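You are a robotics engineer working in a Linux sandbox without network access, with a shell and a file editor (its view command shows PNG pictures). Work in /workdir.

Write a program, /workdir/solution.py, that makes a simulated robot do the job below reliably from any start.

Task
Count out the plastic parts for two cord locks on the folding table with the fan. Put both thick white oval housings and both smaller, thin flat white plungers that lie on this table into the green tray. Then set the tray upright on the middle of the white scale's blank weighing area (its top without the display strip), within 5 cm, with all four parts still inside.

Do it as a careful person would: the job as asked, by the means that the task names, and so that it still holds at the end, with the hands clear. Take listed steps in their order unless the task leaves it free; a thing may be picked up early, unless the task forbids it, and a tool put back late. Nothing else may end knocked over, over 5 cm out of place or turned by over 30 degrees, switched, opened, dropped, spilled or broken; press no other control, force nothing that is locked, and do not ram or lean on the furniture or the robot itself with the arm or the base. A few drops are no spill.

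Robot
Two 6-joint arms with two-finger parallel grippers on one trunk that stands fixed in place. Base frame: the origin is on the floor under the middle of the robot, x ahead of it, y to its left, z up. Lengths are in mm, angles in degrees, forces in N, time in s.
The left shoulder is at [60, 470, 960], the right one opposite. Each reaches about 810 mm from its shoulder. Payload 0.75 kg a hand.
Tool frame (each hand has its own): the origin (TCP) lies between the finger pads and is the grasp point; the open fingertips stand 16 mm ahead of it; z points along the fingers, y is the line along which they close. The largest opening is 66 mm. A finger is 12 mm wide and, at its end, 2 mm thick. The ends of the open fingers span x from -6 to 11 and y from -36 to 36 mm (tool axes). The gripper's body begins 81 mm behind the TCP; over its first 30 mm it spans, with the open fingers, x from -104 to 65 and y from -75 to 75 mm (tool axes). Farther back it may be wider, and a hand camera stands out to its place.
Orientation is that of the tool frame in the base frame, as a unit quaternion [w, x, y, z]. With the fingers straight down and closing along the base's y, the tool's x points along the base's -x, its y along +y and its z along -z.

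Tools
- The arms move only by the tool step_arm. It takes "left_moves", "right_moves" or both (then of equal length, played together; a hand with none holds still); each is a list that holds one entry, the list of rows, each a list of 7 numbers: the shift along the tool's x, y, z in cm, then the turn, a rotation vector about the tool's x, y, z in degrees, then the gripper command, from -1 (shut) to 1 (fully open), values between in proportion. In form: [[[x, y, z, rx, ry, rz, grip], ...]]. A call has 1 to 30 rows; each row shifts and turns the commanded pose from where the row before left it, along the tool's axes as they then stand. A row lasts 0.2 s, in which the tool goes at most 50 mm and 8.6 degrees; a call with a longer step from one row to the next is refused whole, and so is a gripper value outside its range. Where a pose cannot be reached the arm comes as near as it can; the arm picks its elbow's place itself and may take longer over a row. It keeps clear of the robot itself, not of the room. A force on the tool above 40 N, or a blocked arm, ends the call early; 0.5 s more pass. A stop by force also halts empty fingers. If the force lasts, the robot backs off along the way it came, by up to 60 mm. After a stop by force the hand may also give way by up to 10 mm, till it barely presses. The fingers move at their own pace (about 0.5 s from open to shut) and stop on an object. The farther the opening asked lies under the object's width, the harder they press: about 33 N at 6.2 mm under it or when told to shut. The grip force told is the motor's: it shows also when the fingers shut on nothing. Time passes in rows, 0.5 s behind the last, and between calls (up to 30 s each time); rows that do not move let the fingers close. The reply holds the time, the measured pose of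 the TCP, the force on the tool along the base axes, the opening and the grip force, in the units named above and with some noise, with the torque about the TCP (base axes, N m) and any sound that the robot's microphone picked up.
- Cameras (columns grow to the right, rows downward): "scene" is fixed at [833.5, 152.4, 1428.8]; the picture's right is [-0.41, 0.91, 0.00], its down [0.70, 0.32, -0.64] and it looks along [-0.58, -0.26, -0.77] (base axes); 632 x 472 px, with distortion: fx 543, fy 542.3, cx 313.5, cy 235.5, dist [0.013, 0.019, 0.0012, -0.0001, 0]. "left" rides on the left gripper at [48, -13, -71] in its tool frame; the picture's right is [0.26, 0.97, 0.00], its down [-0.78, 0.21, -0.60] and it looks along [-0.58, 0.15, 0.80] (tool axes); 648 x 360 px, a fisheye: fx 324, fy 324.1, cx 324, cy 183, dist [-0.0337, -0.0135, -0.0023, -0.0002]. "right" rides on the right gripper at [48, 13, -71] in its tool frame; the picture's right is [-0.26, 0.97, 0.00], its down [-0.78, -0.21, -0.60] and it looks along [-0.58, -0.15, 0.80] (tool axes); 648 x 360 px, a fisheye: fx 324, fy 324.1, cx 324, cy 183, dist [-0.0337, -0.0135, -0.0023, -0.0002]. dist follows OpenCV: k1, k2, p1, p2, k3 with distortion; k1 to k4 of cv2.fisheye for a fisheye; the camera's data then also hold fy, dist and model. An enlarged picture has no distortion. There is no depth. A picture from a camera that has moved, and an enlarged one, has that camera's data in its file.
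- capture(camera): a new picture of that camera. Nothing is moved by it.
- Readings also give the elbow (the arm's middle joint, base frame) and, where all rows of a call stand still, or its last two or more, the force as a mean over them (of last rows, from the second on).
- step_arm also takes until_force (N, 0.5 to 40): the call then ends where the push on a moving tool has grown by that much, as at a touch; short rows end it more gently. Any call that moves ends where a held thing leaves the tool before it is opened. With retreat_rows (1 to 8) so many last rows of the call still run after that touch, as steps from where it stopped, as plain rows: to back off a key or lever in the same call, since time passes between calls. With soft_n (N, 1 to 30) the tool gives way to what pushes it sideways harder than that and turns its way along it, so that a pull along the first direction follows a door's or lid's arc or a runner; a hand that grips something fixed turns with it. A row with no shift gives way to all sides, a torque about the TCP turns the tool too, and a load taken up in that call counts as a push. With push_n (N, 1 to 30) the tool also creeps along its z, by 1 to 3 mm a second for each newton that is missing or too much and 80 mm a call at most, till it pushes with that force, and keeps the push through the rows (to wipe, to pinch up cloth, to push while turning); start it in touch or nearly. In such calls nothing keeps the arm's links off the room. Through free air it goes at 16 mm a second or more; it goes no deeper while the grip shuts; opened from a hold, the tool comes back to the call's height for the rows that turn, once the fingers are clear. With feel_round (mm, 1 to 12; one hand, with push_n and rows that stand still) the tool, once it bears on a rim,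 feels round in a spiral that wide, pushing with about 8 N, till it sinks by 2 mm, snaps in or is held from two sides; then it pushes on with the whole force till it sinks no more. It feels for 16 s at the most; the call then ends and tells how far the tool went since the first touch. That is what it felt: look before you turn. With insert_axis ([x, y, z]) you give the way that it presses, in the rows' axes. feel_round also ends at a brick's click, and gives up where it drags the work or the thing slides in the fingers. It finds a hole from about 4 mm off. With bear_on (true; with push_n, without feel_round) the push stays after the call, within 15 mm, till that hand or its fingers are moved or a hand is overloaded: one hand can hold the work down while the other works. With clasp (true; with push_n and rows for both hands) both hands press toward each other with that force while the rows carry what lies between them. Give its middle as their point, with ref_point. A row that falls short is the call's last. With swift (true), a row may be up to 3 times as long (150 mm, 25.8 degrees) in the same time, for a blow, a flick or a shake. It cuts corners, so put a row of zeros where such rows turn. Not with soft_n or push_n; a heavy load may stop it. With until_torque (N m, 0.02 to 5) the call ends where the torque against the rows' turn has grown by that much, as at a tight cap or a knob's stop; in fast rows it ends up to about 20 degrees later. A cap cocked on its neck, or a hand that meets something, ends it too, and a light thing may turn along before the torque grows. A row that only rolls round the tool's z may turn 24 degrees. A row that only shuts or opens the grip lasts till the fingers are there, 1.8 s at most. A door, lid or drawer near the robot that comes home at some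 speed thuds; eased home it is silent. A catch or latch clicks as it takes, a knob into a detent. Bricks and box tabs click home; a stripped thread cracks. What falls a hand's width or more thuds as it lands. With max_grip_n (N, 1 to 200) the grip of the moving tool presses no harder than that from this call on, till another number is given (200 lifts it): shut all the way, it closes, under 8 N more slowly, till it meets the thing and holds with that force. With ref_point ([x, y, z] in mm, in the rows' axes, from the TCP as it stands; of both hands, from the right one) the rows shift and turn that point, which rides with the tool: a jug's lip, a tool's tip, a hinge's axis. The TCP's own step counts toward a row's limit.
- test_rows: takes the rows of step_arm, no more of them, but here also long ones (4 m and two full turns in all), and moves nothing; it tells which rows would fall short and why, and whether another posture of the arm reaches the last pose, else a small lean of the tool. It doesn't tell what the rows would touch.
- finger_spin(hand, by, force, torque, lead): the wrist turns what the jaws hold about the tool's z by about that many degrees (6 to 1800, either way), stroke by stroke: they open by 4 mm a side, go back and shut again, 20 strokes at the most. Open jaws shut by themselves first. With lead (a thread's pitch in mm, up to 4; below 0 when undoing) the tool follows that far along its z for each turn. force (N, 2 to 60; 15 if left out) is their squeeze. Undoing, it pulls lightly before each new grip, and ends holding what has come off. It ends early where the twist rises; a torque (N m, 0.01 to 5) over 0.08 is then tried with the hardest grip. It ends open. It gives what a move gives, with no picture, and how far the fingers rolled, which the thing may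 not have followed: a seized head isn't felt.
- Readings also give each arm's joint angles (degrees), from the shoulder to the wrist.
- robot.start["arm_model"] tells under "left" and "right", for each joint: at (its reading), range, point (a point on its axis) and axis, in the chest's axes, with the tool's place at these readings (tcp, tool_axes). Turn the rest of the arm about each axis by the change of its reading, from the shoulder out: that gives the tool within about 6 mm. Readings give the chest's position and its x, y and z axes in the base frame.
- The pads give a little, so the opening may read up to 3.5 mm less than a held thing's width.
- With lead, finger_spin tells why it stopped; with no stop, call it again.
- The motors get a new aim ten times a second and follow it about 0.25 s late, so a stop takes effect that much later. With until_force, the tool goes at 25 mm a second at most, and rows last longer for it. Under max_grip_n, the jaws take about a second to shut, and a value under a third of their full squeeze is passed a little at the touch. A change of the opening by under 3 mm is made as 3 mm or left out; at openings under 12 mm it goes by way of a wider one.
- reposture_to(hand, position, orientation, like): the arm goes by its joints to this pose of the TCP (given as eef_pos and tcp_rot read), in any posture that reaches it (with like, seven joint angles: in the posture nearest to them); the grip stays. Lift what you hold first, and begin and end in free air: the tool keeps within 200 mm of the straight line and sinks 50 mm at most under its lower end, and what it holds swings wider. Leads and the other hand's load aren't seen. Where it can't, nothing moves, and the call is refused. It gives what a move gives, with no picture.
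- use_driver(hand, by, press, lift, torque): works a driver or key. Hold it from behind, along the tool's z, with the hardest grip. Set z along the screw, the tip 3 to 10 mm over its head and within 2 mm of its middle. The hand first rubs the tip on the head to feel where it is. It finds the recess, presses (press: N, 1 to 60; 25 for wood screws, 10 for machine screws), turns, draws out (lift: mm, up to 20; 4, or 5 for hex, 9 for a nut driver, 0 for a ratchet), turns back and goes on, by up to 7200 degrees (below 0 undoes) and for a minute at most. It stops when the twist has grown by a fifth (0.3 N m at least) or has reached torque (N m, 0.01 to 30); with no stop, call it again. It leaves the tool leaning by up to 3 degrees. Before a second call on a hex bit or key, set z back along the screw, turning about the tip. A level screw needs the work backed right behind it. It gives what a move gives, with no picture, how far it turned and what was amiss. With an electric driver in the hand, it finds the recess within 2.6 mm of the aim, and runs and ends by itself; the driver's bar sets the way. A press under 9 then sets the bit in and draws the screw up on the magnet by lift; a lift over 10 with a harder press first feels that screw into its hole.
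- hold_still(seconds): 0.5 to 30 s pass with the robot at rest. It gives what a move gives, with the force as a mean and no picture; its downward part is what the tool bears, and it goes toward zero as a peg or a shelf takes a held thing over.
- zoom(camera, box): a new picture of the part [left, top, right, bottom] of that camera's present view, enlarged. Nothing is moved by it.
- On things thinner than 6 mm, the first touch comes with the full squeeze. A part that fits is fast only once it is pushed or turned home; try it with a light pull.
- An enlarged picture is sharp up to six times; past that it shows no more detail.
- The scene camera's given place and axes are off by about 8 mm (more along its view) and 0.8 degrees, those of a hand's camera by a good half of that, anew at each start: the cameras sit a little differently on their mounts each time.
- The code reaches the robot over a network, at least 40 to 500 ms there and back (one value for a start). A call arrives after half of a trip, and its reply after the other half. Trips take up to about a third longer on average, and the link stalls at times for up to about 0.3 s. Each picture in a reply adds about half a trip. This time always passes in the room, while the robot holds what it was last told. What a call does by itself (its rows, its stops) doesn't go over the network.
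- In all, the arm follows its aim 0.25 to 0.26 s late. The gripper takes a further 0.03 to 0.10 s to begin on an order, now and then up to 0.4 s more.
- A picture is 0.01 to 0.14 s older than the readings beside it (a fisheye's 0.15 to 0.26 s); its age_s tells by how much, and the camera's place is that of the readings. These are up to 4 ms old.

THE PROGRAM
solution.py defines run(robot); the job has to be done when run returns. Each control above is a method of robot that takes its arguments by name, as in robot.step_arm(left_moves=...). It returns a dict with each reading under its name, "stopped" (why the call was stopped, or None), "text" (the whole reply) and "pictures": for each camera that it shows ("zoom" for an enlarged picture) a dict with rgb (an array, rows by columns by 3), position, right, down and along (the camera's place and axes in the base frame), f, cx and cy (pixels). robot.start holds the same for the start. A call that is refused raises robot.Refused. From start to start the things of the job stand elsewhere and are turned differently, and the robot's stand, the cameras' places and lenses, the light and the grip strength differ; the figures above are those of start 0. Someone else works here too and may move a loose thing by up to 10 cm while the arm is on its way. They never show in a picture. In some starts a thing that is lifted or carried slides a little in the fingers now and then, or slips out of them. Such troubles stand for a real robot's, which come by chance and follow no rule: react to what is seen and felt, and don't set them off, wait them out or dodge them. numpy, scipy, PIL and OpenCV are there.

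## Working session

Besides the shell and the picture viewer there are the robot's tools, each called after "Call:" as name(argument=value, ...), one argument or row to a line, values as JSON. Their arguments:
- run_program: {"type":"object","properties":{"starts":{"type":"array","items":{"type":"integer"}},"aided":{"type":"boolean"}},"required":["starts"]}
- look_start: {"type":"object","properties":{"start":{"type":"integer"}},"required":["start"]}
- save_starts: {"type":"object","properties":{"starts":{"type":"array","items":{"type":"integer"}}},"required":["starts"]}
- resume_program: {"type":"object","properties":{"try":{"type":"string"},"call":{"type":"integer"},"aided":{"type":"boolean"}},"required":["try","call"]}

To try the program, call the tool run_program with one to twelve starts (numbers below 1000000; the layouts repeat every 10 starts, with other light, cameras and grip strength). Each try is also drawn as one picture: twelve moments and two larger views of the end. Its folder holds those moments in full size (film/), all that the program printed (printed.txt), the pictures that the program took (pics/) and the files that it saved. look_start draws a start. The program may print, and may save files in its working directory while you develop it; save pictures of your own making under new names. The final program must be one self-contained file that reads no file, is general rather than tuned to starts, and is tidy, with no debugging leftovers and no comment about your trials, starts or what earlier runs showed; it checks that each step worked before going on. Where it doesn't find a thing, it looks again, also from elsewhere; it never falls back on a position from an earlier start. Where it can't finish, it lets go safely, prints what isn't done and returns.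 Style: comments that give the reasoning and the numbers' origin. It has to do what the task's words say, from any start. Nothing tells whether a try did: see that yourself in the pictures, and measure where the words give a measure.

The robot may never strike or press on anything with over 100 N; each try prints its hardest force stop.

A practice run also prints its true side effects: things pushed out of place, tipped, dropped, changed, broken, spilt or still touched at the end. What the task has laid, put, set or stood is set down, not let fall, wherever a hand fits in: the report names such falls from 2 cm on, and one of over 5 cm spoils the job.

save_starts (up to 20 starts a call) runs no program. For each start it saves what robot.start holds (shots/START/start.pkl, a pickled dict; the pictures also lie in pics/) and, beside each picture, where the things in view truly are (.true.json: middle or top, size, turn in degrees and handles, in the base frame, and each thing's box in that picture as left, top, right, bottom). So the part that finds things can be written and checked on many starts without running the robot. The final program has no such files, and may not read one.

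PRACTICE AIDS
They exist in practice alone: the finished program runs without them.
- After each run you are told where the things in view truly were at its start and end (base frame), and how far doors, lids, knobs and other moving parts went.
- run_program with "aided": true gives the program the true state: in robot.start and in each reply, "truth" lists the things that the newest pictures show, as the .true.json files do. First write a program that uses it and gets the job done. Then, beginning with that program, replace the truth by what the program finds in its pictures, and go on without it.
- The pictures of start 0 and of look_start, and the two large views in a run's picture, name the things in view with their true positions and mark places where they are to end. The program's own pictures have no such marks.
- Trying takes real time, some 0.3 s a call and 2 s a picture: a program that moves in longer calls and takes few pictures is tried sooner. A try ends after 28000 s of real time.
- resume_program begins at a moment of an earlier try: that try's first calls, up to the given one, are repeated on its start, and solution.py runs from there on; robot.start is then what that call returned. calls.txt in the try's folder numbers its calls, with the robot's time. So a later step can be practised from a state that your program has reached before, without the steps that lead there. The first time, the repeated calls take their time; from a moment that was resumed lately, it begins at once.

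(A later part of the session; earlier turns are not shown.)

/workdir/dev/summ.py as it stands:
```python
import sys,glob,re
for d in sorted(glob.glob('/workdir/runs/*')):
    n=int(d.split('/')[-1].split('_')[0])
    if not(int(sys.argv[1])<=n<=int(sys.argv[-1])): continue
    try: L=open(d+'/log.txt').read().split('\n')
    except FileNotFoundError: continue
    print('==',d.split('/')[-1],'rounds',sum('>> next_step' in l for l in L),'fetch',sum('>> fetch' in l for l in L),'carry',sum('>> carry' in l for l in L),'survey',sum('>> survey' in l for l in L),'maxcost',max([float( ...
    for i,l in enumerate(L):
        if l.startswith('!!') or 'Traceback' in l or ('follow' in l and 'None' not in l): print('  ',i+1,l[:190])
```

Call:
run_program(
  starts=[1,2,3,5,6],
  aided=true,
)

```text
start 1: the program ran to its end; ended at 317 s after 222 calls; force stops 0; side effects: none; picture: runs/009_start1/film.png
truly, at the start (base frame, mm): cord lock housing middle [269.0, 103.0, 704.0], turned -44.0 degrees; pass tray top [401.0, -37.0, 704.0], turned -2.0 degrees; cord lock plunger middle [354.0, -262.0, 702.0], turned 69.0 degrees; cord lock housing middle [366.0, -358.0, 704.0], turned 97.0 degrees; cord lock plunger middle [329.0, -210.0, 702.0], turned 76.0 degrees; green parts tray middle [401.0, -37.0, 717.0], turned -2.0 degrees; kitchen scale pan top [488.0, 140.0, 718.0], turned -90.0 degrees; kitchen scale tare button middle [384.0, 85.0, 719.0], slid to -0.0 (shut 0.0, open 2.0); kitchen scale middle [470.0, 140.0, 709.0], turned -90.0 degrees; beaker of tea middle [400.0, -500.0, 753.0], turned -90.0 degrees; spray bottle trigger middle [406.0, -614.0, 925.0], turned to -0.0 degrees (shut 0.0, open 20.0); desk fan vanes middle [696.0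, -256.0, 965.0], turned to -0.0 degrees (shut 0.0, open 180.0); desk fan middle [689.0, -215.0, 899.0], turned 10.0 degrees; spray bottle middle [410.0, -650.0, 835.0], turned -84.0 degrees; folding table middle [549.0, -251.0, 350.0], turned -84.0 degrees; desk fan speed dial middle [701.0, -284.0, 747.0], turned to 0.0 degrees (shut 0.0, open 120.0)
truly, at the end (base frame, mm): cord lock housing middle [516.0, 111.0, 726.0], turned -100.0 degrees; pass tray top [497.0, 131.0, 722.0], turned -1.0 degrees; cord lock plunger middle [475.0, 109.0, 724.0], turned 178.0 degrees; cord lock housing middle [515.0, 141.0, 726.0], turned 54.0 degrees; cord lock plunger middle [481.0, 155.0, 724.0], turned 180.0 degrees; green parts tray middle [497.0, 131.0, 735.0], turned -1.0 degrees; kitchen scale pan top [488.0, 140.0, 718.0], turned -90.0 degrees; beaker of tea middle [400.0, -500.0, 753.0], turned -90.0 degrees; kitchen scale tare button middle [384.0, 85.0, 719.0], slid to -0.0 (shut 0.0, open 2.0); kitchen scale middle [470.0, 140.0, 709.0], turned -90.0 degrees; desk fan vanes middle [696.0, -256.0, 965.0], turned to 0.0 degrees (shut 0.0, open 180.0); folding table middle [549.0, -251.0, 350.0], turned -84.0 degrees
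truly, parts that move: kitchen scale tare button slides from 0 (shut) to 2 (open) mm: -0 at the start, -0 to -0 on the way, -0 at the end; spray bottle trigger turns from 0 (shut) to 20 (open) degrees: -0 at the start, -0 to -0 on the way, -0 at the end; desk fan vanes turns from 0 (shut) to 180 (open) degrees: -0 at the start, -0 to -0 on the way, 0 at the end; desk fan speed dial turns from 0 (shut) to 120 (open) degrees: 0 at the start, 0 to 0 on the way, 0 at the end
Done: the tray stands on the scale with the four parts in it.
calls 222 pics 65 sim 317 real 461 cpu 56

start 2: the program ran to its end; ended at 395 s after 346 calls; force stops 5, the hardest at 40 N; side effects: scale on the floor; scale was pushed out of place; scale was dropped, not set down; picture: runs/009_start2/film.png
truly, at the start (base frame, mm): cord lock housing middle [276.0, -88.0, 704.0], turned -84.0 degrees; pass tray top [463.0, -114.0, 704.0], turned -85.0 degrees; cord lock plunger middle [378.0, -61.0, 702.0], turned 173.0 degrees; cord lock housing middle [344.0, -206.0, 704.0], turned -66.0 degrees; cord lock plunger middle [357.0, -161.0, 702.0], turned 165.0 degrees; green parts tray middle [463.0, -114.0, 717.0], turned -85.0 degrees; kitchen scale pan top [488.0, 140.0, 718.0], turned -90.0 degrees; kitchen scale tare button middle [384.0, 85.0, 719.0], slid to -0.0 (shut 0.0, open 2.0); kitchen scale middle [470.0, 140.0, 709.0], turned -90.0 degrees; desk fan vanes middle [696.0, -256.0, 965.0], turned to -0.0 degrees (shut 0.0, open 180.0); desk fan middle [689.0, -215.0, 899.0], turned 10.0 degrees; beaker of tea middle [400.0, -500.0, 753.0], turned -90.0 degrees; spray bottle trigger middle [406.0, -614.0, 925.0], turned to -0.0 degrees (shut 0.0, open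 20.0); desk fan speed dial middle [701.0, -284.0, 747.0], turned to 0.0 degrees (shut 0.0, open 120.0); folding table middle [550.0, -251.0, 350.0], turned -84.0 degrees
truly, at the end (base frame, mm): cord lock housing middle [476.0, 169.0, 708.0], turned 129.0 degrees; pass tray top [451.0, 133.0, 704.0], turned -79.0 degrees; cord lock plunger middle [463.0, 136.0, 706.0], turned -13.0 degrees; cord lock housing middle [439.0, 173.0, 708.0], turned 97.0 degrees; cord lock plunger middle [461.0, 159.0, 706.0], turned 162.0 degrees; green parts tray middle [451.0, 133.0, 717.0], turned -79.0 degrees; beaker of tea middle [400.0, -500.0, 753.0], turned -90.0 degrees; desk fan vanes middle [696.0, -256.0, 965.0], turned to 0.0 degrees (shut 0.0, open 180.0); folding table middle [550.0, -251.0, 350.0], turned -84.0 degrees
truly, parts that move: kitchen scale tare button slides from 0 (shut) to 2 (open) mm: -0 at the start, -0 to -0 on the way, -0 at the end; desk fan vanes turns from 0 (shut) to 180 (open) degrees: -0 at the start, -0 to -0 on the way, 0 at the end; spray bottle trigger turns from 0 (shut) to 20 (open) degrees: -0 at the start, -0 to -0 on the way, -0 at the end; desk fan speed dial turns from 0 (shut) to 120 (open) degrees: 0 at the start, 0 to 0 on the way, 0 at the end
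Setback: stopped in row 6 (left hand): the force on the tool passed its limit at 40 N (the readings are from after the stop); the commanded pose is now the measured one
Setback: stopped in row 1 (left hand): the force on the tool passed its limit at 40 N (the readings are from after the stop); the commanded pose is now the measured one
Setback: stopped in row 1 (left hand): the force on the tool passed its limit at 40 N (the readings are from after the stop); the commanded pose is now the measured one
Setback: stopped in row 2 (left hand): the force on the tool passed its limit at 40 N (the readings are from after the stop); the commanded pose is now the measured one
Setback: stopped in row 3 (left hand): the force on the tool passed its limit at 40 N (the readings are from after the stop); the commanded pose is now the measured one
Done: the tray stands on the scale with the four parts in it.
calls 346 pics 135 sim 395 real 603 cpu 69

start 3: the program ran to its end; ended at 335 s after 256 calls; force stops 0; side effects: none; picture: runs/009_start3/film.png
truly, at the start (base frame, mm): cord lock housing middle [325.0, 29.0, 704.0], turned -1.0 degrees; pass tray top [442.0, 2.0, 704.0], turned 179.0 degrees; cord lock plunger middle [387.0, -212.0, 702.0], turned 133.0 degrees; cord lock housing middle [383.0, -131.0, 704.0], turned 106.0 degrees; cord lock plunger middle [325.0, 12.0, 702.0], turned -179.0 degrees; green parts tray middle [442.0, 2.0, 717.0], turned 179.0 degrees; kitchen scale pan top [488.0, 190.0, 718.0], turned -90.0 degrees; desk fan vanes middle [696.0, -206.0, 965.0], turned to -0.0 degrees (shut 0.0, open 180.0); desk fan middle [689.0, -165.0, 899.0], turned 10.0 degrees; kitchen scale tare button middle [384.0, 135.0, 719.0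], slid to -0.0 (shut 0.0, open 2.0); beaker of tea middle [400.0, -450.0, 753.0], turned -90.0 degrees; kitchen scale middle [470.0, 190.0, 709.0], turned -90.0 degrees; desk fan speed dial middle [701.0, -234.0, 747.0], turned to 0.0 degrees (shut 0.0, open 120.0); folding table middle [549.0, -201.0, 350.0], turned -84.0 degrees; spray bottle trigger middle [406.0, -564.0, 925.0], turned to -0.0 degrees (shut 0.0, open 20.0); spray bottle middle [410.0, -600.0, 835.0], turned -84.0 degrees
truly, at the end (base frame, mm): cord lock housing middle [510.0, 199.0, 726.0], turned 83.0 degrees; pass tray top [499.0, 183.0, 722.0], turned 179.0 degrees; cord lock plunger middle [483.0, 212.0, 724.0], turned 173.0 degrees; cord lock housing middle [481.0, 177.0, 726.0], turned 82.0 degrees; cord lock plunger middle [528.0, 159.0, 724.0], turned -139.0 degrees; green parts tray middle [499.0, 183.0, 735.0], turned 179.0 degrees; kitchen scale pan top [488.0, 190.0, 718.0], turned -90.0 degrees; beaker of tea middle [400.0, -450.0, 753.0], turned -90.0 degrees; kitchen scale tare button middle [384.0, 135.0, 719.0], slid to -0.0 (shut 0.0, open 2.0); spray bottle trigger middle [406.0, -564.0, 925.0], turned to -0.0 degrees (shut 0.0, open 20.0); kitchen scale middle [470.0, 190.0, 709.0], turned -90.0 degrees; spray bottle middle [410.0, -600.0, 835.0], turned -84.0 degrees; desk fan vanes middle [696.0, -206.0, 965.0], turned to 0.0 degrees (shut 0.0, open 180.0); folding table middle [549.0, -201.0, 350.0], turned -84.0 degrees
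truly, parts that move: desk fan vanes turns from 0 (shut) to 180 (open) degrees: -0 at the start, -0 to -0 on the way, 0 at the end; kitchen scale tare button slides from 0 (shut) to 2 (open) mm: -0 at the start, -0 to -0 on the way, -0 at the end; desk fan speed dial turns from 0 (shut) to 120 (open) degrees: 0 at the start, 0 to 0 on the way, 0 at the end; spray bottle trigger turns from 0 (shut) to 20 (open) degrees: -0 at the start, -0 to -0 on the way, -0 at the end
Setback: stopped in row 8 (right hand): the held thing left the tool; the commanded pose is now the measured one
Done: the tray stands on the scale with the four parts in it.
calls 256 pics 73 sim 335 real 501 cpu 65

start 5: the program ran to its end; ended at 611 s after 397 calls; force stops 2, the hardest at 40 N; side effects: none; picture: runs/009_start5/film.png
truly, at the start (base frame, mm): cord lock housing middle [301.0, 93.0, 704.0], turned 81.0 degrees; pass tray top [464.0, -31.0, 704.0], turned 86.0 degrees; cord lock plunger middle [358.0, -184.0, 702.0], turned -86.0 degrees; cord lock housing middle [453.0, -153.0, 704.0], turned -128.0 degrees; cord lock plunger middle [387.0, -53.0, 702.0], turned 59.0 degrees; green parts tray middle [464.0, -31.0, 717.0], turned 86.0 degrees; kitchen scale pan top [488.0, 190.0, 718.0], turned -90.0 degrees; beaker of tea middle [400.0, -450.0, 753.0], turned -90.0 degrees; desk fan vanes middle [696.0, -206.0, 965.0], turned to -0.0 degrees (shut 0.0, open 180.0); desk fan middle [689.0, -165.0, 899.0], turned 10.0 degrees; kitchen scale tare button middle [384.0, 135.0, 719.0], slid to -0.0 (shut 0.0, open 2.0); desk fan speed dial middle [701.0, -234.0, 747.0], turned to 0.0 degrees (shut 0.0, open 120.0); folding table middle [549.0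, -201.0, 350.0], turned -84.0 degrees; kitchen scale middle [470.0, 190.0, 709.0], turned -90.0 degrees; spray bottle middle [410.0, -600.0, 835.0], turned -84.0 degrees; dish cloth middle [671.0, -491.0, 701.0], its own corners [[505.0, -344.0, 701.0], [524.0, -646.0, 702.0], [827.0, -633.0, 701.0], [809.0, -331.0, 703.0]], 100% lying open
truly, at the end (base frame, mm): cord lock housing middle [497.0, 214.0, 726.0], turned -61.0 degrees; pass tray top [493.0, 178.0, 722.0], turned 112.0 degrees; cord lock plunger middle [520.0, 177.0, 724.0], turned 22.0 degrees; cord lock housing middle [524.0, 199.0, 726.0], turned -64.0 degrees; cord lock plunger middle [518.0, 220.0, 724.0], turned -55.0 degrees; green parts tray middle [493.0, 178.0, 735.0], turned 112.0 degrees; kitchen scale pan top [488.0, 190.0, 718.0], turned -90.0 degrees; beaker of tea middle [400.0, -450.0, 753.0], turned -90.0 degrees; kitchen scale tare button middle [384.0, 135.0, 719.0], slid to -0.0 (shut 0.0, open 2.0); kitchen scale middle [470.0, 190.0, 709.0], turned -90.0 degrees; desk fan vanes middle [696.0, -206.0, 965.0], turned to 0.0 degrees (shut 0.0, open 180.0); folding table middle [549.0, -201.0, 350.0], turned -84.0 degrees
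truly, parts that move: desk fan vanes turns from 0 (shut) to 180 (open) degrees: -0 at the start, -0 to -0 on the way, 0 at the end; kitchen scale tare button slides from 0 (shut) to 2 (open) mm: -0 at the start, -0 to -0 on the way, -0 at the end; desk fan speed dial turns from 0 (shut) to 120 (open) degrees: 0 at the start, 0 to 0 on the way, 0 at the end; spray bottle trigger turns from 0 (shut) to 20 (open) degrees: -0 at the start, -0 to -0 on the way, -0 at the end
Setback: the part no longer lies as it did
Setback: stopped in row 1 (right hand): the held thing left the tool; the commanded pose is now the measured one
Setback: stopped in row 3 (left hand): the force on the tool passed its limit at 40 N (the readings are from after the stop); the commanded pose is now the measured one
Setback: stopped in row 1 (left hand): the force on the tool passed its limit at 40 N (the readings are from after the stop); the commanded pose is now the measured one
Setback: the tray is not where it was
Done: the tray stands on the scale with the four parts in it.
calls 397 pics 172 sim 611 real 825 cpu 113

start 6: the program ran to its end; ended at 251 s after 214 calls; force stops 0; side effects: none; picture: runs/009_start6/film.png
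truly, at the start (base frame, mm): cord lock housing middle [391.0, 27.0, 704.0], turned 169.0 degrees; pass tray top [500.0, -29.0, 704.0], turned -105.0 degrees; cord lock plunger middle [434.0, -169.0, 702.0], turned -17.0 degrees; cord lock housing middle [392.0, -279.0, 704.0], turned 36.0 degrees; cord lock plunger middle [383.0, -59.0, 702.0], turned 16.0 degrees; green parts tray middle [500.0, -29.0, 717.0], turned -105.0 degrees; kitchen scale pan top [538.0, 190.0, 718.0], turned -90.0 degrees; kitchen scale tare button middle [434.0, 135.0, 719.0], slid to -0.0 (shut 0.0, open 2.0); kitchen scale middle [520.0, 190.0, 709.0], turned -90.0 degrees; beaker of tea middle [450.0, -450.0, 753.0], turned -90.0 degrees; desk fan vanes middle [746.0, -206.0, 965.0], turned to -0.0 degrees (shut 0.0, open 180.0); spray bottle trigger middle [456.0, -564.0, 925.0], turned to -0.0 degrees (shut 0.0, open 20.0); desk fan middle [739.0, -165.0, 899.0], turned 10.0 degrees; folding table middle [599.0, -201.0, 350.0], turned -84.0 degrees; desk fan speed dial middle [751.0, -234.0, 747.0], turned to 0.0 degrees (shut 0.0, open 120.0); spray bottle middle [460.0, -600.0, 835.0], turned -84.0 degrees
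truly, at the end (base frame, mm): cord lock housing middle [507.0, 222.0, 726.0], turned -5.0 degrees; pass tray top [534.0, 190.0, 722.0], turned -105.0 degrees; cord lock plunger middle [543.0, 226.0, 724.0], turned -174.0 degrees; cord lock housing middle [504.0, 179.0, 726.0], turned 97.0 degrees; cord lock plunger middle [492.0, 157.0, 724.0], turned 169.0 degrees; green parts tray middle [534.0, 190.0, 735.0], turned -105.0 degrees; kitchen scale pan top [538.0, 190.0, 718.0], turned -90.0 degrees; beaker of tea middle [450.0, -450.0, 753.0], turned -90.0 degrees; kitchen scale tare button middle [434.0, 135.0, 719.0], slid to -0.0 (shut 0.0, open 2.0); kitchen scale middle [520.0, 190.0, 709.0], turned -90.0 degrees
truly, parts that move: kitchen scale tare button slides from 0 (shut) to 2 (open) mm: -0 at the start, -0 to -0 on the way, -0 at the end; desk fan vanes turns from 0 (shut) to 180 (open) degrees: -0 at the start, -0 to -0 on the way, 0 at the end; spray bottle trigger turns from 0 (shut) to 20 (open) degrees: -0 at the start, -0 to -0 on the way, -0 at the end; desk fan speed dial turns from 0 (shut) to 120 (open) degrees: 0 at the start, 0 to 0 on the way, 0 at the end
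Done: the tray stands on the scale with the four parts in it.
calls 214 pics 62 sim 251 real 383 cpu 46
```

```bash
cd /workdir/dev; python3 summ.py 9
```

```text
== 009_start1 rounds 6 fetch 4 carry 1 survey 1 maxcost 12.5
== 009_start2 rounds 12 fetch 4 carry 2 survey 1 maxcost 33.6
   232 !! STOP/SOUND call 201 stopped in row 6 (left hand): the force on the tool passed its limit at 40 N (the readings are from after the stop); the commanded pose is now the measured one []
   234 !! SETBACK stopped in row 6 (left hand): the force on the tool passed its limit at 40 N (the readings are from after the stop); the commanded pose is now the measured one
   237 !! STOP/SOUND call 203 stopped in row 1 (left hand): the force on the tool passed its limit at 40 N (the readings are from after the stop); the commanded pose is now the measured one []
   239 !! SETBACK stopped in row 1 (left hand): the force on the tool passed its limit at 40 N (the readings are from after the stop); the commanded pose is now the measured one
   243 !! STOP/SOUND call 205 stopped in row 1 (left hand): the force on the tool passed its limit at 40 N (the readings are from after the stop); the commanded pose is now the measured one []
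   245 !! SETBACK stopped in row 1 (left hand): the force on the tool passed its limit at 40 N (the readings are from after the stop); the commanded pose is now the measured one
   252 !! STOP/SOUND call 210 stopped in row 2 (left hand): the force on the tool passed its limit at 40 N (the readings are from after the stop); the commanded pose is now the measured one []
   254 !! SETBACK stopped in row 2 (left hand): the force on the tool passed its limit at 40 N (the readings are from after the stop); the commanded pose is now the measured one
   257 !! STOP/SOUND call 212 stopped in row 3 (left hand): the force on the tool passed its limit at 40 N (the readings are from after the stop); the commanded pose is now the measured one []
   258 !! SETBACK stopped in row 3 (left hand): the force on the tool passed its limit at 40 N (the readings are from after the stop); the commanded pose is now the measured one
   380    follow -> scale(467,126 y180 b0 s0.79 err[ -3 -14])
== 009_start3 rounds 7 fetch 5 carry 1 survey 1 maxcost 15.4
   197 !! STOP/SOUND call 169 stopped in row 8 (right hand): the held thing left the tool; the commanded pose is now the measured one []
   198 !! SETBACK stopped in row 8 (right hand): the held thing left the tool; the commanded pose is now the measured one
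== 009_start5 rounds 11 fetch 5 carry 2 survey 2 maxcost 40.1
   108 !! SETBACK the part no longer lies as it did
   199 !! STOP/SOUND call 163 stopped in row 1 (right hand): the held thing left the tool; the commanded pose is now the measured one []
   201 !! SETBACK stopped in row 1 (right hand): the held thing left the tool; the commanded pose is now the measured one
   379 !! STOP/SOUND call 324 stopped in row 3 (left hand): the force on the tool passed its limit at 40 N (the readings are from after the stop); the commanded pose is now the measured one []
   381 !! SETBACK stopped in row 3 (left hand): the force on the tool passed its limit at 40 N (the readings are from after the stop); the commanded pose is now the measured one
   389 !! STOP/SOUND call 333 stopped in row 1 (left hand): the force on the tool passed its limit at 40 N (the readings are from after the stop); the commanded pose is now the measured one []
   390 !! SETBACK stopped in row 1 (left hand): the force on the tool passed its limit at 40 N (the readings are from after the stop); the commanded pose is now the measured one
   406 !! SETBACK the tray is not where it was
== 009_start6 rounds 6 fetch 4 carry 1 survey 1 maxcost 30.3
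```

```bash
cd /workdir/runs; sed -n '216,268p' 009_start2/log.txt | grep -v "SETBACK\|next_step" | cut -c1-135 | sed 's/stopped in row/row/; s/(left hand).*//'; echo; sed -n '366,392p' 009_start5/log.txt | grep -v "SETBACK\|next_step"| cut -c1-135 | sed 's/(left hand).*//'
```

```text
   find_outline pic55 -> tray(444,-140 y-88 b0 s0.39 err[-12 -15])
>> choose_tray_move  call 190 t=223
   cheapest -> C(18.9 left P([447.3 -56.1 715. ] h15 t29)  (180, 15, -1, 22, 20.0) st560)
>> watch  scale(478,127 y-3 b0 s0.83 err[  8 -13]) left call 190 t=223
   move right P([ 265.1 -289.7  933.1] h75 t20) err [-1.1 -0.8 -2.5] F [-8.8 -3.7 -3.7] via P([ 265.2 -289.2  934.6] h72 t20)
   find_outline pic56 -> scale(484,152 y4 b0 s0.27 err[14 12])
   find_outline pic57 -> scale(484,168 y-2 b0 s0.55 err[14 28])
>> grasp_tray  left [180 15 -1 22 20.0] call 193 t=225
   move left P([408.9 -31.4 796. ] h15 t29) err [-0.   4.3 -2.6] F [-8.6 16.8  4.2] via P([433.5  69.8 841.1] h-45 t14)
   find_outline pic58 -> tray(458,-136 y-84 b0 s0.18 err[  2 -10])
   move left P([430.3 -69.3 748.1] h14 t29) err [ 0.2 -1.2  0.2] F [-14.   22.4   4.9] via P([419.6 -48.2 770.7] h14 t29)
   find_outline pic59 -> tray(461,-136 y-86 b0 s0.29 err[  5 -10])
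   move left P([437.  -70.  743.7] h12 t29) err [ 0.8 -0.3  0. ] F [-7.5 10.6  4.8] 
   move left P([450.2 -79.5 715. ] h12 t29) err [-1.9 -1.1 -1.1] F [-16.9  26.3   6.7] 
   TRUTH moved green parts tray [456.0, -125.0, 717.0] -> [461.0, -130.0, 727.0] -82.0
   grip left 0 -> 2.0 P([449.2 -80.5 713.5] h12 t29)
!! STOP/SOUND call 201 row 6 
   TRUTH moved green parts tray [461.0, -130.0, 727.0] -> [462.0, -130.0, 769.0] -82.0
   TRUTH moved green parts tray [462.0, -130.0, 769.0] -> [461.0, -129.0, 765.0] -82.0
!! STOP/SOUND call 203 row 1 
   TRUTH moved green parts tray [461.0, -129.0, 765.0] -> [462.0, -132.0, 776.0] -82.0
   touch left [762.9, 759.3] xyerr [ 0.6 -2. ] z 769.2 F [-17.   26.9   1.8]
   TRUTH moved green parts tray [462.0, -132.0, 776.0] -> [462.0, -131.0, 767.0] -82.0
!! STOP/SOUND call 205 row 1 
   TRUTH moved green parts tray [462.0, -131.0, 767.0] -> [464.0, -133.0, 774.0] -82.0
   touch left [769.2, 760.4] xyerr [ 2.  -1.5] z 767.4 F [ 12.1 -19.6  -1.5]
   TRUTH moved green parts tray [464.0, -133.0, 774.0] -> [463.0, -132.0, 770.0] -82.0
   TRUTH moved green parts tray [463.0, -132.0, 770.0] -> [466.0, -135.0, 780.0] -82.0
   TRUTH moved green parts tray [466.0, -135.0, 780.0] -> [464.0, -132.0, 770.0] -82.0
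   touch left [767.4, 763.5, 772.6, 763.7] xyerr [-1.2  1.2] z 763.7 F [ 14.5 -24.5  -5.5]
!! STOP/SOUND call 210 row 2 
   TRUTH moved green parts tray [463.0, -132.0, 770.0] -> [463.0, -133.0, 717.0] -82.0
   move left P([451.2 -77.8 760. ] h10 t26) err [-1.   2.5 -5.9] F [ 0.   0.4 -7.9] 
!! STOP/SOUND call 212 row 3 
   move left P([450.7 -76.7 760. ] h10 t26) err [-0.4  1.  -1.2] F [-0.7  1.6 -6.5] 
>> look_into_tray  call 213 t=251
>> inspect  tray(461,-136 y-86 b0 s0.29 err[-2 -2]) 260 call 213 t=251
   cheapest -> C(0.0 right P([ 401.  -161.6  846.8] h40 t0)   st476)
   move left P([265.1 289.7 933.1] h-75 t20) err [1.1 0.2 5.3] F [10.7 -8.8  0. ] via P([356.6 107.8 845.8] h-33 t20)
   move right P([ 401.  -161.6  846.8] h40 t0) err [-2.1 -1.  -0.8] F [-12.8 -12.   -0.5] via P([ 332.3 -226.3  888.5] h57 t10)
   find_outline pic60 -> tray(468,-120 y-80 b0 s0.41 err[ 6 12])
   find_parts pic61 -> [housing(490,-85 y139 b3 s0.94 err[ 2 12]) housing(468,-103 y30 b3 s0.83 err[-6  3]!TYPE)]
>> search  call 217 t=260

>> grasp_tray  left [0 15 -1 22 20.0] call 314 t=449
   move left P([445.8 -26.8 796. ] h21 t29) err [ 0.6  3.6 -1.4] F [-12.1  18.9   4.4] via P([428.9  86.4 842.2] h-9 t9)
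   find_outline pic148 -> tray(492,-112 y104 b0 s0.40 err[2 2])
   move left P([456.4 -49.5 748.1] h21 t29) err [ 3.2 -1.2 -1. ] F [-16.2  25.1   5.1] via P([391.4 -36.3 771.3] h21 t29)
   find_outline pic149 -> tray(491,-110 y102 b0 s0.32 err[0 4])
   move left P([458.7 -48.2 743.7] h20 t29) err [-2.   2.4 -6.4] F [ 13.4 -21.7  -6. ] 
   move left P([473.  -55.9 715. ] h20 t29) err [ 0.  -2.7  6.8] F [-17.   25.1   7.1] 
   TRUTH moved green parts tray [491.0, -114.0, 717.0] -> [492.0, -123.0, 728.0] 99.0
   grip left 0 -> 1.9 P([473.4 -58.8 721.6] h20 t30)
   TRUTH moved green parts tray [492.0, -123.0, 728.0] -> [496.0, -116.0, 749.0] 100.0
   move left P([472.4 -53.1 752.1] h17 t25) err [ 1.7  0.3 -0.2] F [-20.8  33.1   4.8] 
   find_outline pic150 -> scale(460,170 y-2 b0 s0.59 err[-10 -20])
   follow -> None
!! STOP/SOUND call 324 stopped in row 3 
   TRUTH moved green parts tray [496.0, -116.0, 749.0] -> [491.0, -103.0, 735.0] 100.0
   TRUTH moved green parts tray [491.0, -103.0, 735.0] -> [489.0, -103.0, 724.0] 100.0
   TRUTH moved green parts tray [490.0, -104.0, 725.0] -> [489.0, -104.0, 720.0] 100.0
   touch left [739.9, 729.2, 730.0, 725.0, 724.9, 725.1] xyerr [ 1.  -0.4] z 724.8 F [-8.9 12.6  2.3]
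   TRUTH moved green parts tray [492.0, -103.0, 720.0] -> [491.0, -103.0, 717.0] 100.0
   grip left 22 -> 21.8 P([470.7 -38.5 721.8] h16 t24)
   move left P([470.7 -38.5 760. ] h16 t24) err [-1.2  1.6 -2.8] F [ 13.  -21.5  -9.1] 
!! STOP/SOUND call 333 stopped in row 1 
>> look_into_tray  call 333 t=478
```

View /workdir/runs/009_start2/film.png

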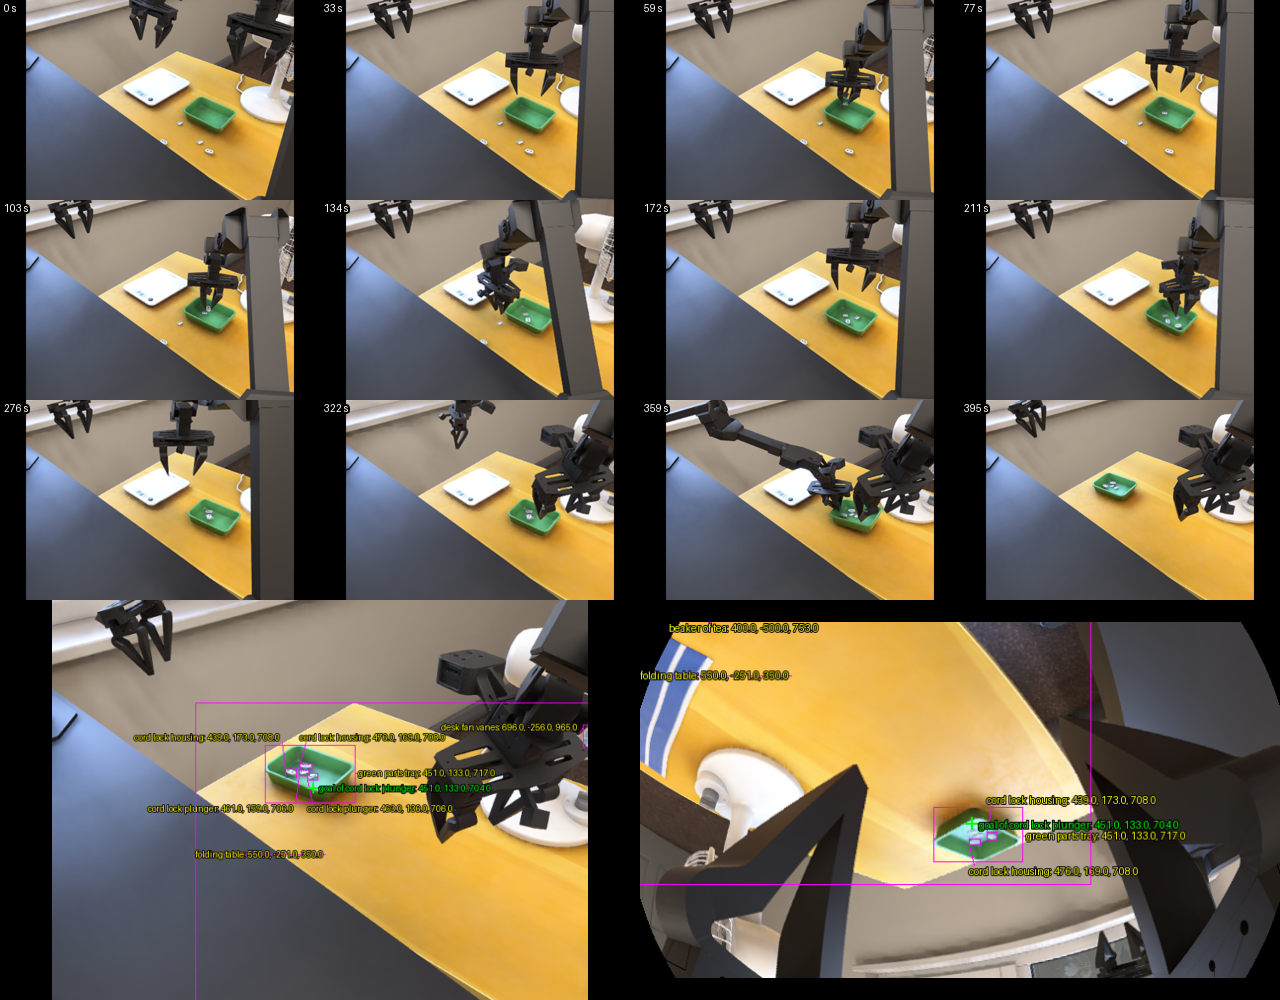

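```bash
cd /workdir/dev; wc -l p*.py hook.py mock.py; cat p1_things.py; cat p3_arm.py
```

```text
  129 p1_things.py
  244 p2_vision.py
  255 p3_arm.py
  188 p4_plan.py
  359 p5_job.py
   85 hook.py
  118 mock.py
 1378 total
"""Put two cord-lock housings and two plungers into the green tray, then set the tray on the scale.

The job runs in rounds. Each round looks into the tray and does the next thing that is missing, so a
part that slipped or a thing that someone moved is met as it is seen. The scene camera only tells
roughly where things are. All aiming is done with the working hand's camera and from close by, where
the few degrees of error in the arm's readings come to a millimetre or two. Heights are felt.

Lengths are in mm and angles in degrees, in the base frame unless a comment says "tool".
"""
import itertools
from collections import Counter
from dataclasses import dataclass, replace
from functools import cached_property, lru_cache

import cv2
import numpy as np
from scipy import ndimage
from scipy.spatial.transform import Rotation

X, Y, Z = np.eye(3)


class Setback(Exception):
    """A step did not work; the next round looks afresh."""


# ------------------------------------------------------------------------------------ the things

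@dataclass(frozen=True)
class Shape:
    """A rounded rectangle with a height. Its length lies along the thing's own x."""
    name: str
    length: float
    width: float
    corner: float
    height: float
    sections: tuple = ((0, 0),)   # depths under the top, each with the outline's inset there


# The things' own measures. The table's height is only a first guess: every grasp feels for it.
TABLE_Z = 700.0
HOUSING = Shape("housing", 24, 16, 7, 8, ((0, 2.2), (1.2, 0.7), (4, 0), (6.8, 0.7)))
PLUNGER = Shape("plunger", 17.5, 12, 2, 3.5, ((0, 0), (3.2, 0)))
TRAY = Shape("tray", 140, 110, 17, 35, ((0, 0), (3, 0), (17, 5), (25, 6), (33, 7)))
SCALE = Shape("scale", 220, 170, 20, 18)      # its x points away from the display strip
BUTTON = Shape("tare button", 20, 20, 10, 22)
FAN = Shape("fan", 212, 212, 106, 10)         # the edge of its round foot
POST = Shape("beaker", 60, 60, 30, 110)       # a piece of a standing thing such as the beaker
WANTED = {HOUSING: 2, PLUNGER: 2}
HOLE_PITCH, HOLE_RADIUS = 10.0, 2.3           # the two cord holes of either part
PLUNGER_HOLES_OFF_AXIS = 2.2
TRAY_FLOOR = 3.0                              # above its underside
TRAY_FLANGE, TRAY_WALL = 6.0, 9.0             # from the rim's outer edge to the wall's top, and to its foot
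BLANK_MIDDLE = (18.0, 0.0)                    # the display strip takes 36 mm of the scale's length
TARE_BUTTON = (-86.0, -55.0)
FAN_HEAD_HEIGHT, FAN_HEAD_RADIUS = 265, 142   # a ball round guard and motor, whichever way they face

# The part of the table's plane that is searched: all that the arms reach, and the fan behind it.
FIELD_MIDDLE, FIELD_HALF = np.array([530.0, -50.0]), np.array([370.0, 550.0])


def turn(axis, angle):
    return Rotation.from_rotvec(np.asarray(axis) * angle, degrees=True).as_matrix()


def wrap(angle, period=360.0):
    return (angle + period / 2) % period - period / 2


def norm(vectors):
    return np.linalg.norm(vectors, axis=-1)


def bearing(vector):
    return np.degrees(np.arctan2(vector[1], vector[0]))


def toward(angle):
    return np.array([np.cos(np.radians(angle)), np.sin(np.radians(angle))])


def ramp(value, zero, one):
    """0 at `zero`, 1 at `one`, linear in between and level beyond."""
    return np.clip((value - zero) / (one - zero), 0, 1)


@dataclass(eq=False, frozen=True)
class Thing:
    shape: Shape
    xy: np.ndarray
    yaw: float = 0.0
    base: float = TABLE_Z
    score: float = 0.0

    @property
    def top(self):
        return self.base + self.shape.height

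    @property
    def foot(self):
        return np.append(self.xy, self.base)

    @cached_property
    def axes(self):
        return np.c_[toward(self.yaw), toward(self.yaw + 90)]

    def at(self, own_xy):
        return self.xy + np.asarray(own_xy) @ self.axes.T

    def beside(self, points):
        """Distance of points from the outline, seen from above; negative inside."""
        shape = self.shape
        q = np.abs((points[..., :2] - self.xy) @ self.axes)
        q -= [shape.length / 2 - shape.corner, shape.width / 2 - shape.corner]
        return norm(np.maximum(q, 0)) + np.minimum(q.max(-1), 0) - shape.corner

    def gap(self, points):
        """Least distance of points from the thing. If they reach into the tray, only its wall counts."""
        beside = self.beside(points)
        if self.shape is TRAY and beside[np.argmin(points[:, 2])] < -TRAY_WALL:
            beside = np.maximum(beside, -TRAY_FLANGE - 1 - beside)
        return np.maximum(beside, points[:, 2] - self.top).min()

    def outlines_from(self, eye, xy):
        """`beside` for each section as it appears from the eye, for points in the plane of the top."""
        slopes = (xy - eye[:2]) / (eye[2] - self.top)
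        return np.array([self.beside(xy + depth * slopes) + inset for depth, inset in self.shape.sections])


# -------------------------------------------------------------------------------------- the arms

UPPER_ARM, FOREARM, HAND = 305.9, 300.0, 199.7   # link lengths, from the arm model
OPEN = 66.0
TIP_Z, TIP_X = 16.0, (0.4, 10.5)                 # tool: the edge in which a finger ends
TIP = np.array([5.5, 0.0, TIP_Z])                # tool: midway between those two edges
FINGERS_DOWN = np.diag([-1.0, 1.0, -1.0])
BENCH_X, BENCH_Z = 181.0, 833.0                  # front and top of the bench that the arms stand on

# By friction and weight, waist, shoulder and elbow stop short of their command by SAG + FRICTION
# when they last turned left or down, and by SAG - FRICTION otherwise (command less reading).
SAG, FRICTION = np.array([0.0, -0.27, -0.07]), np.array([0.12, 1.0, 0.4])


def attitude(heading, lean=0.0, roll=0.0):
    """Tool axes with the fingers down and the camera facing along `heading`.

    A lean points the fingers that way too and keeps both tips level; a roll tips them toward the tool's -y.
    """
    return turn(Z, heading) @ FINGERS_DOWN @ turn(X, roll) @ turn(Y, -lean)


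@lru_cache
def hand_points(opening):
    """Tool: points on the hand's surface."""
    # A finger is a wedge that widens and thickens from its tip; `h` is the way back from there.
    points = [(x, side * (opening / 2 + y), TIP_Z - h)
              for h in (0, 4, 8, 14, 20, 27, 34, 42, 52, 65, 80) for side in (-1, 1)
              for x in np.linspace(TIP_X[0] - 1 - 0.33 * h, TIP_X[1] + 1 + 0.25 * h, 3)
              for y in (0, min(2 + 0.42 * h, 28))]
    for low, high, counts in (((-25, -80, -112), (25, 80, -70), (2, 7, 2)),       # finger rail
                              ((35, -28, -90), (66, 28, -58), (2, 3, 2)),         # camera
                              ((-112, -28, -145), (-45, 28, -78), (3, 3, 2)),     # bracket opposite it
                              ((-32, -32, -235), (32, 32, -130), (3, 3, 4))):     # wrist
        points += itertools.product(*map(np.linspace, low, high, counts))
    return np.array(points)


@dataclass(eq=False)
class Pose:
    p: np.ndarray
    R: np.ndarray

    @classmethod
    def putting(cls, tool_point, place, R):
        return cls(np.asarray(place, float) - R @ tool_point, R)

    def of(self, tool_points):
        return self.p + tool_points @ self.R.T

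    def shifted(self, shift):
        return Pose(self.p + shift, self.R)

    def angle_to(self, other):
        return np.degrees(Rotation.from_matrix(self.R.T @ other.R).magnitude())


def find_mount_error(view, pose, opening):
    """Tool: how far a hand's camera sits from its stated place, and the share of edges that agree.

    The fingers are in every picture and their shape is known, so the shift is sought that lays their
    edges on the steps from dark to light.
    """
    points, normals = [], []
    for side in (-1, 1):
        near, far = (np.array([x, side * opening / 2, TIP_Z]) for x in TIP_X[::-1])
        outer = near + [0, side * 1.7, 0]
        inside = view.project(pose.of(near + [2, side * 3, -18]))
        for a, b in ((near, far), (far, far + [-6, side * 1.3, -24]), (outer, outer + [4.8, side * 10, -24])):
            line = pose.of(np.linspace(a, b, 10)[1:-1])
            first, last = view.project(line[[0, -1]])
            normal = (last - first)[::-1] * [1, -1] / norm(last - first)
            points += list(line)
            normals += [normal * np.sign(normal @ (first - inside))] * len(line)
    points, normals = np.array(points), np.array(normals)
    shift = np.zeros(3)
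    for span, step, pixels in ((24, 2, 5), (4, 0.8, 2.5), (1.2, 0.3, 1.2)):
        steps = np.arange(-span, span + step / 2, step)
        shifts = shift + np.array(list(itertools.product(steps, repeat=3)))
        uv = view.project(points - (shifts @ pose.R.T)[:, None])
        value = cv2.GaussianBlur(view.value, (0, 0), pixels / 2)
        light, dark = (cv2.remap(value, (uv + way * pixels * normals).astype(np.float32), None,
                                 cv2.INTER_LINEAR, borderMode=cv2.BORDER_REPLICATE) for way in (1, -1))
        rise = (light - dark) / value.max()
        best = np.argmax((np.sign(rise) * np.sqrt(np.abs(rise))).mean(1))
        shift = shifts[best]
    return shift, float(np.mean(rise[best] > 0.08))


class Arm:
    def __init__(self, robot, side):
        self.robot, self.side = robot, side
        self.shoulder = np.add(robot.start["chest position"], robot.start["arm_model"][side]["point"][1])
        self.reading = robot.start
        self.opening = OPEN            # as commanded
        self.sense = np.zeros(3)       # the way waist, shoulder and elbow last turned, -1 to 1
        self.mount_error, self.mount_score = np.zeros(3), 0.0
        self.height_error = 0.0        # the fingertips' height reading less TABLE_Z when on the table
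        self.mount = (robot.start["pictures"][side]["position"] - self.pose.p) @ self.pose.R

    @property
    def pose(self):
        quaternion = np.roll(self.reading[self.side + "_tcp_rot"], -1)
        return Pose(np.array(self.reading[self.side + "_eef_pos"]) - self.height_error * Z,
                    Rotation.from_quat(quaternion).as_matrix())

    @property
    def tip(self):
        return self.pose.of(TIP)

    @property
    def width(self):
        return self.reading[self.side + "_gripper_width"]

    @property
    def holding(self):
        """Shut on nothing the fingers read 0, on the tray's wall 2 mm, on a part over 10 mm."""
        return self.opening == 0 and self.width > 0.9

    # ---- geometry

    def wrist(self, pose):
        return pose.p - HAND * pose.R[:, 2]

    def stretch(self, pose):
        return norm(self.wrist(pose) - self.shoulder)

    def posture(self, pose):
        """The angles of waist, shoulder and elbow, the elbow's place, and the axis that it bends about."""
        w = self.wrist(pose) - self.shoulder
        d = np.clip(norm(w), 50, UPPER_ARM + FOREARM - 1)
        raised = np.arctan2(w[2], norm(w[:2])) + np.arccos(
            (UPPER_ARM ** 2 + d * d - FOREARM ** 2) / (2 * UPPER_ARM * d))
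        bent = np.arccos((d * d - UPPER_ARM ** 2 - FOREARM ** 2) / (2 * UPPER_ARM * FOREARM))
        ahead = np.append(w[:2] / norm(w[:2]), 0)
        elbow = self.shoulder + UPPER_ARM * (np.cos(raised) * ahead + np.sin(raised) * Z)
        return np.array([bearing(w), -np.degrees(raised), np.degrees(bent)]), elbow, np.cross(Z, ahead)

    def tilt_and_twist(self, pose):
        """The tool's tilt from straight down (a rotation vector), and its heading less the arm's."""
        axis = np.cross(-Z, pose.R[:, 2])
        tilt = axis / (norm(axis) + 1e-9) * np.degrees(np.arcsin(min(norm(axis), 1)))
        heading = bearing(turn(tilt, -1) @ -pose.R[:, 0])
        return tilt, wrap(heading - bearing(pose.p - self.shoulder))

    def between(self, start, end, count):
        """Poses along a straight way, the last being `end`. The wrist never turns through its stop."""
        ends = [np.r_[pose.p, tilt, twist + bearing(pose.p - self.shoulder)]
                for pose in (start, end) for tilt, twist in [self.tilt_and_twist(pose)]]
        return [Pose(v[:3], turn(v[3:6], 1) @ attitude(v[6])) for v in np.linspace(*ends, count + 1)[1:]]

    def command_for(self, pose):
        """The command under which the soft joints come to rest at the pose."""
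        _, elbow, axis = self.posture(pose)
        waist_lead, shoulder_lead, elbow_lead = SAG + FRICTION * self.sense
        for pivot, rotation in ((elbow, turn(axis, elbow_lead)), (self.shoulder, turn(axis, shoulder_lead)),
                                (self.shoulder, turn(Z, waist_lead))):
            pose = Pose(pivot + rotation @ (pose.p - pivot), rotation @ pose.R)
        return pose

    # ---- moving

    def play(self, rows):
        held = self.holding
        grip = 2 * self.opening / OPEN - 1
        for i in range(0, len(rows), 30):
            moves = [[float(v) for v in (*row, grip)] for row in rows[i:i + 30]]
            self.reading = self.robot.step_arm(**{self.side + "_moves": [moves]})
            if self.reading["stopped"]:
                if "now the measured one" in self.reading["stopped"]:
                    self.sense = -SAG / FRICTION
                raise Setback(self.reading["stopped"])
        if held and not self.holding:
            raise Setback("the load slipped out of the fingers")

    def move(self, *goals, pace=22.0, settle=1):
        """Go straight from the measured pose through the goals, `pace` mm a row.

        Starting from the measured pose makes each move mend the error of the one before. A joint that
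        turns back adds up to 26 mm and 3 degrees to a row, which leaves 22 mm and 5 degrees of its limits.
        The last, still row lets the arm rest before a picture, which is up to 0.26 s old.
        """
        pose, rows = self.pose, []
        command, angles = self.command_for(pose), self.posture(pose)[0]
        for goal in goals:
            turning = 8 * pose.angle_to(self.between(pose, goal, 8)[0])
            count = int(max(norm(goal.p - pose.p) / pace, turning / 5)) + 1
            for pose in self.between(pose, goal, count):
                last, last_angles, angles = command, angles, self.posture(pose)[0]
                self.sense = np.clip(self.sense + (angles - last_angles) / 0.3, -1, 1)
                command = self.command_for(pose)
                rows.append([*(last.R.T @ (command.p - last.p) / 10),
                             *Rotation.from_matrix(last.R.T @ command.R).as_rotvec(degrees=True)])
        self.play(rows + [np.zeros(6)] * settle)

    def rise_to(self, tip_z, pace=22.0):
        if self.tip[2] < tip_z - 3:
            self.move(self.pose.shifted((tip_z - self.tip[2]) * Z), pace=pace, settle=0)

    def grip(self, opening):
        """Three rows and the 0.5 s after them cover the fingers' 0.5 s and their latest start."""
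        self.opening = float(np.clip(opening, 0, OPEN))
        self.play([np.zeros(6)] * 3)

    def lower_to_touch(self, expected):
        """Lower the fingertips toward the expected place in 2 mm steps until the hand no longer follows.

        The force reading is mostly friction, but the height stops dead at a touch. Friction alone may
        hold the arm for a step, so two are asked for, or three if it stops early. They press with about
        10 N, which is then eased.
        """
        heights, steps = [self.tip[2]], 3
        while len(heights) <= steps or heights[-1 - steps] - heights[-1] > 0.6:
            if heights[-1] < TABLE_Z - 15:
                raise Setback("nothing was felt where the table should be")
            sideways = np.clip(0.5 * (expected - self.tip)[:2], -1, 1)
            self.move(self.pose.shifted(np.append(sideways, -2)), settle=0)
            heights.append(self.tip[2])
            steps = 2 if heights[-1] < expected[2] + 3 else 3
        self.play([[*(self.pose.R.T @ Z * (2 * steps - 1) / 10), 0, 0, 0]])

    # ---- looking

    def sight(self, distance):
        """Tool: a point on the camera's line of sight that passes just beyond the fingertips' middle."""
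        eye = self.mount + self.mount_error
        line = TIP + 8 * Z - eye
        return eye + distance * line / norm(line)

    def view_of(self, picture):
        return View(picture, self.pose.R @ self.mount_error - self.height_error * Z)

    def look(self):
        picture = self.robot.capture(camera=self.side)["pictures"][self.side]
        if self.mount_score < 0.95 and self.width > 60:
            error, score = find_mount_error(View(picture, -self.height_error * Z), self.pose, self.width)
            if score > max(self.mount_score, 0.6):
                self.mount_error, self.mount_score = error, score
        return self.view_of(picture)

    def zoom(self, box):
        return self.view_of(self.robot.zoom(camera=self.side, box=box)["pictures"]["zoom"])


class SceneCamera:
    def __init__(self, robot):
        self.robot = robot

    def look(self):
        return View(self.robot.capture(camera="scene")["pictures"]["scene"])

    def zoom(self, box):
        return View(self.robot.zoom(camera="scene", box=box)["pictures"]["zoom"])
```

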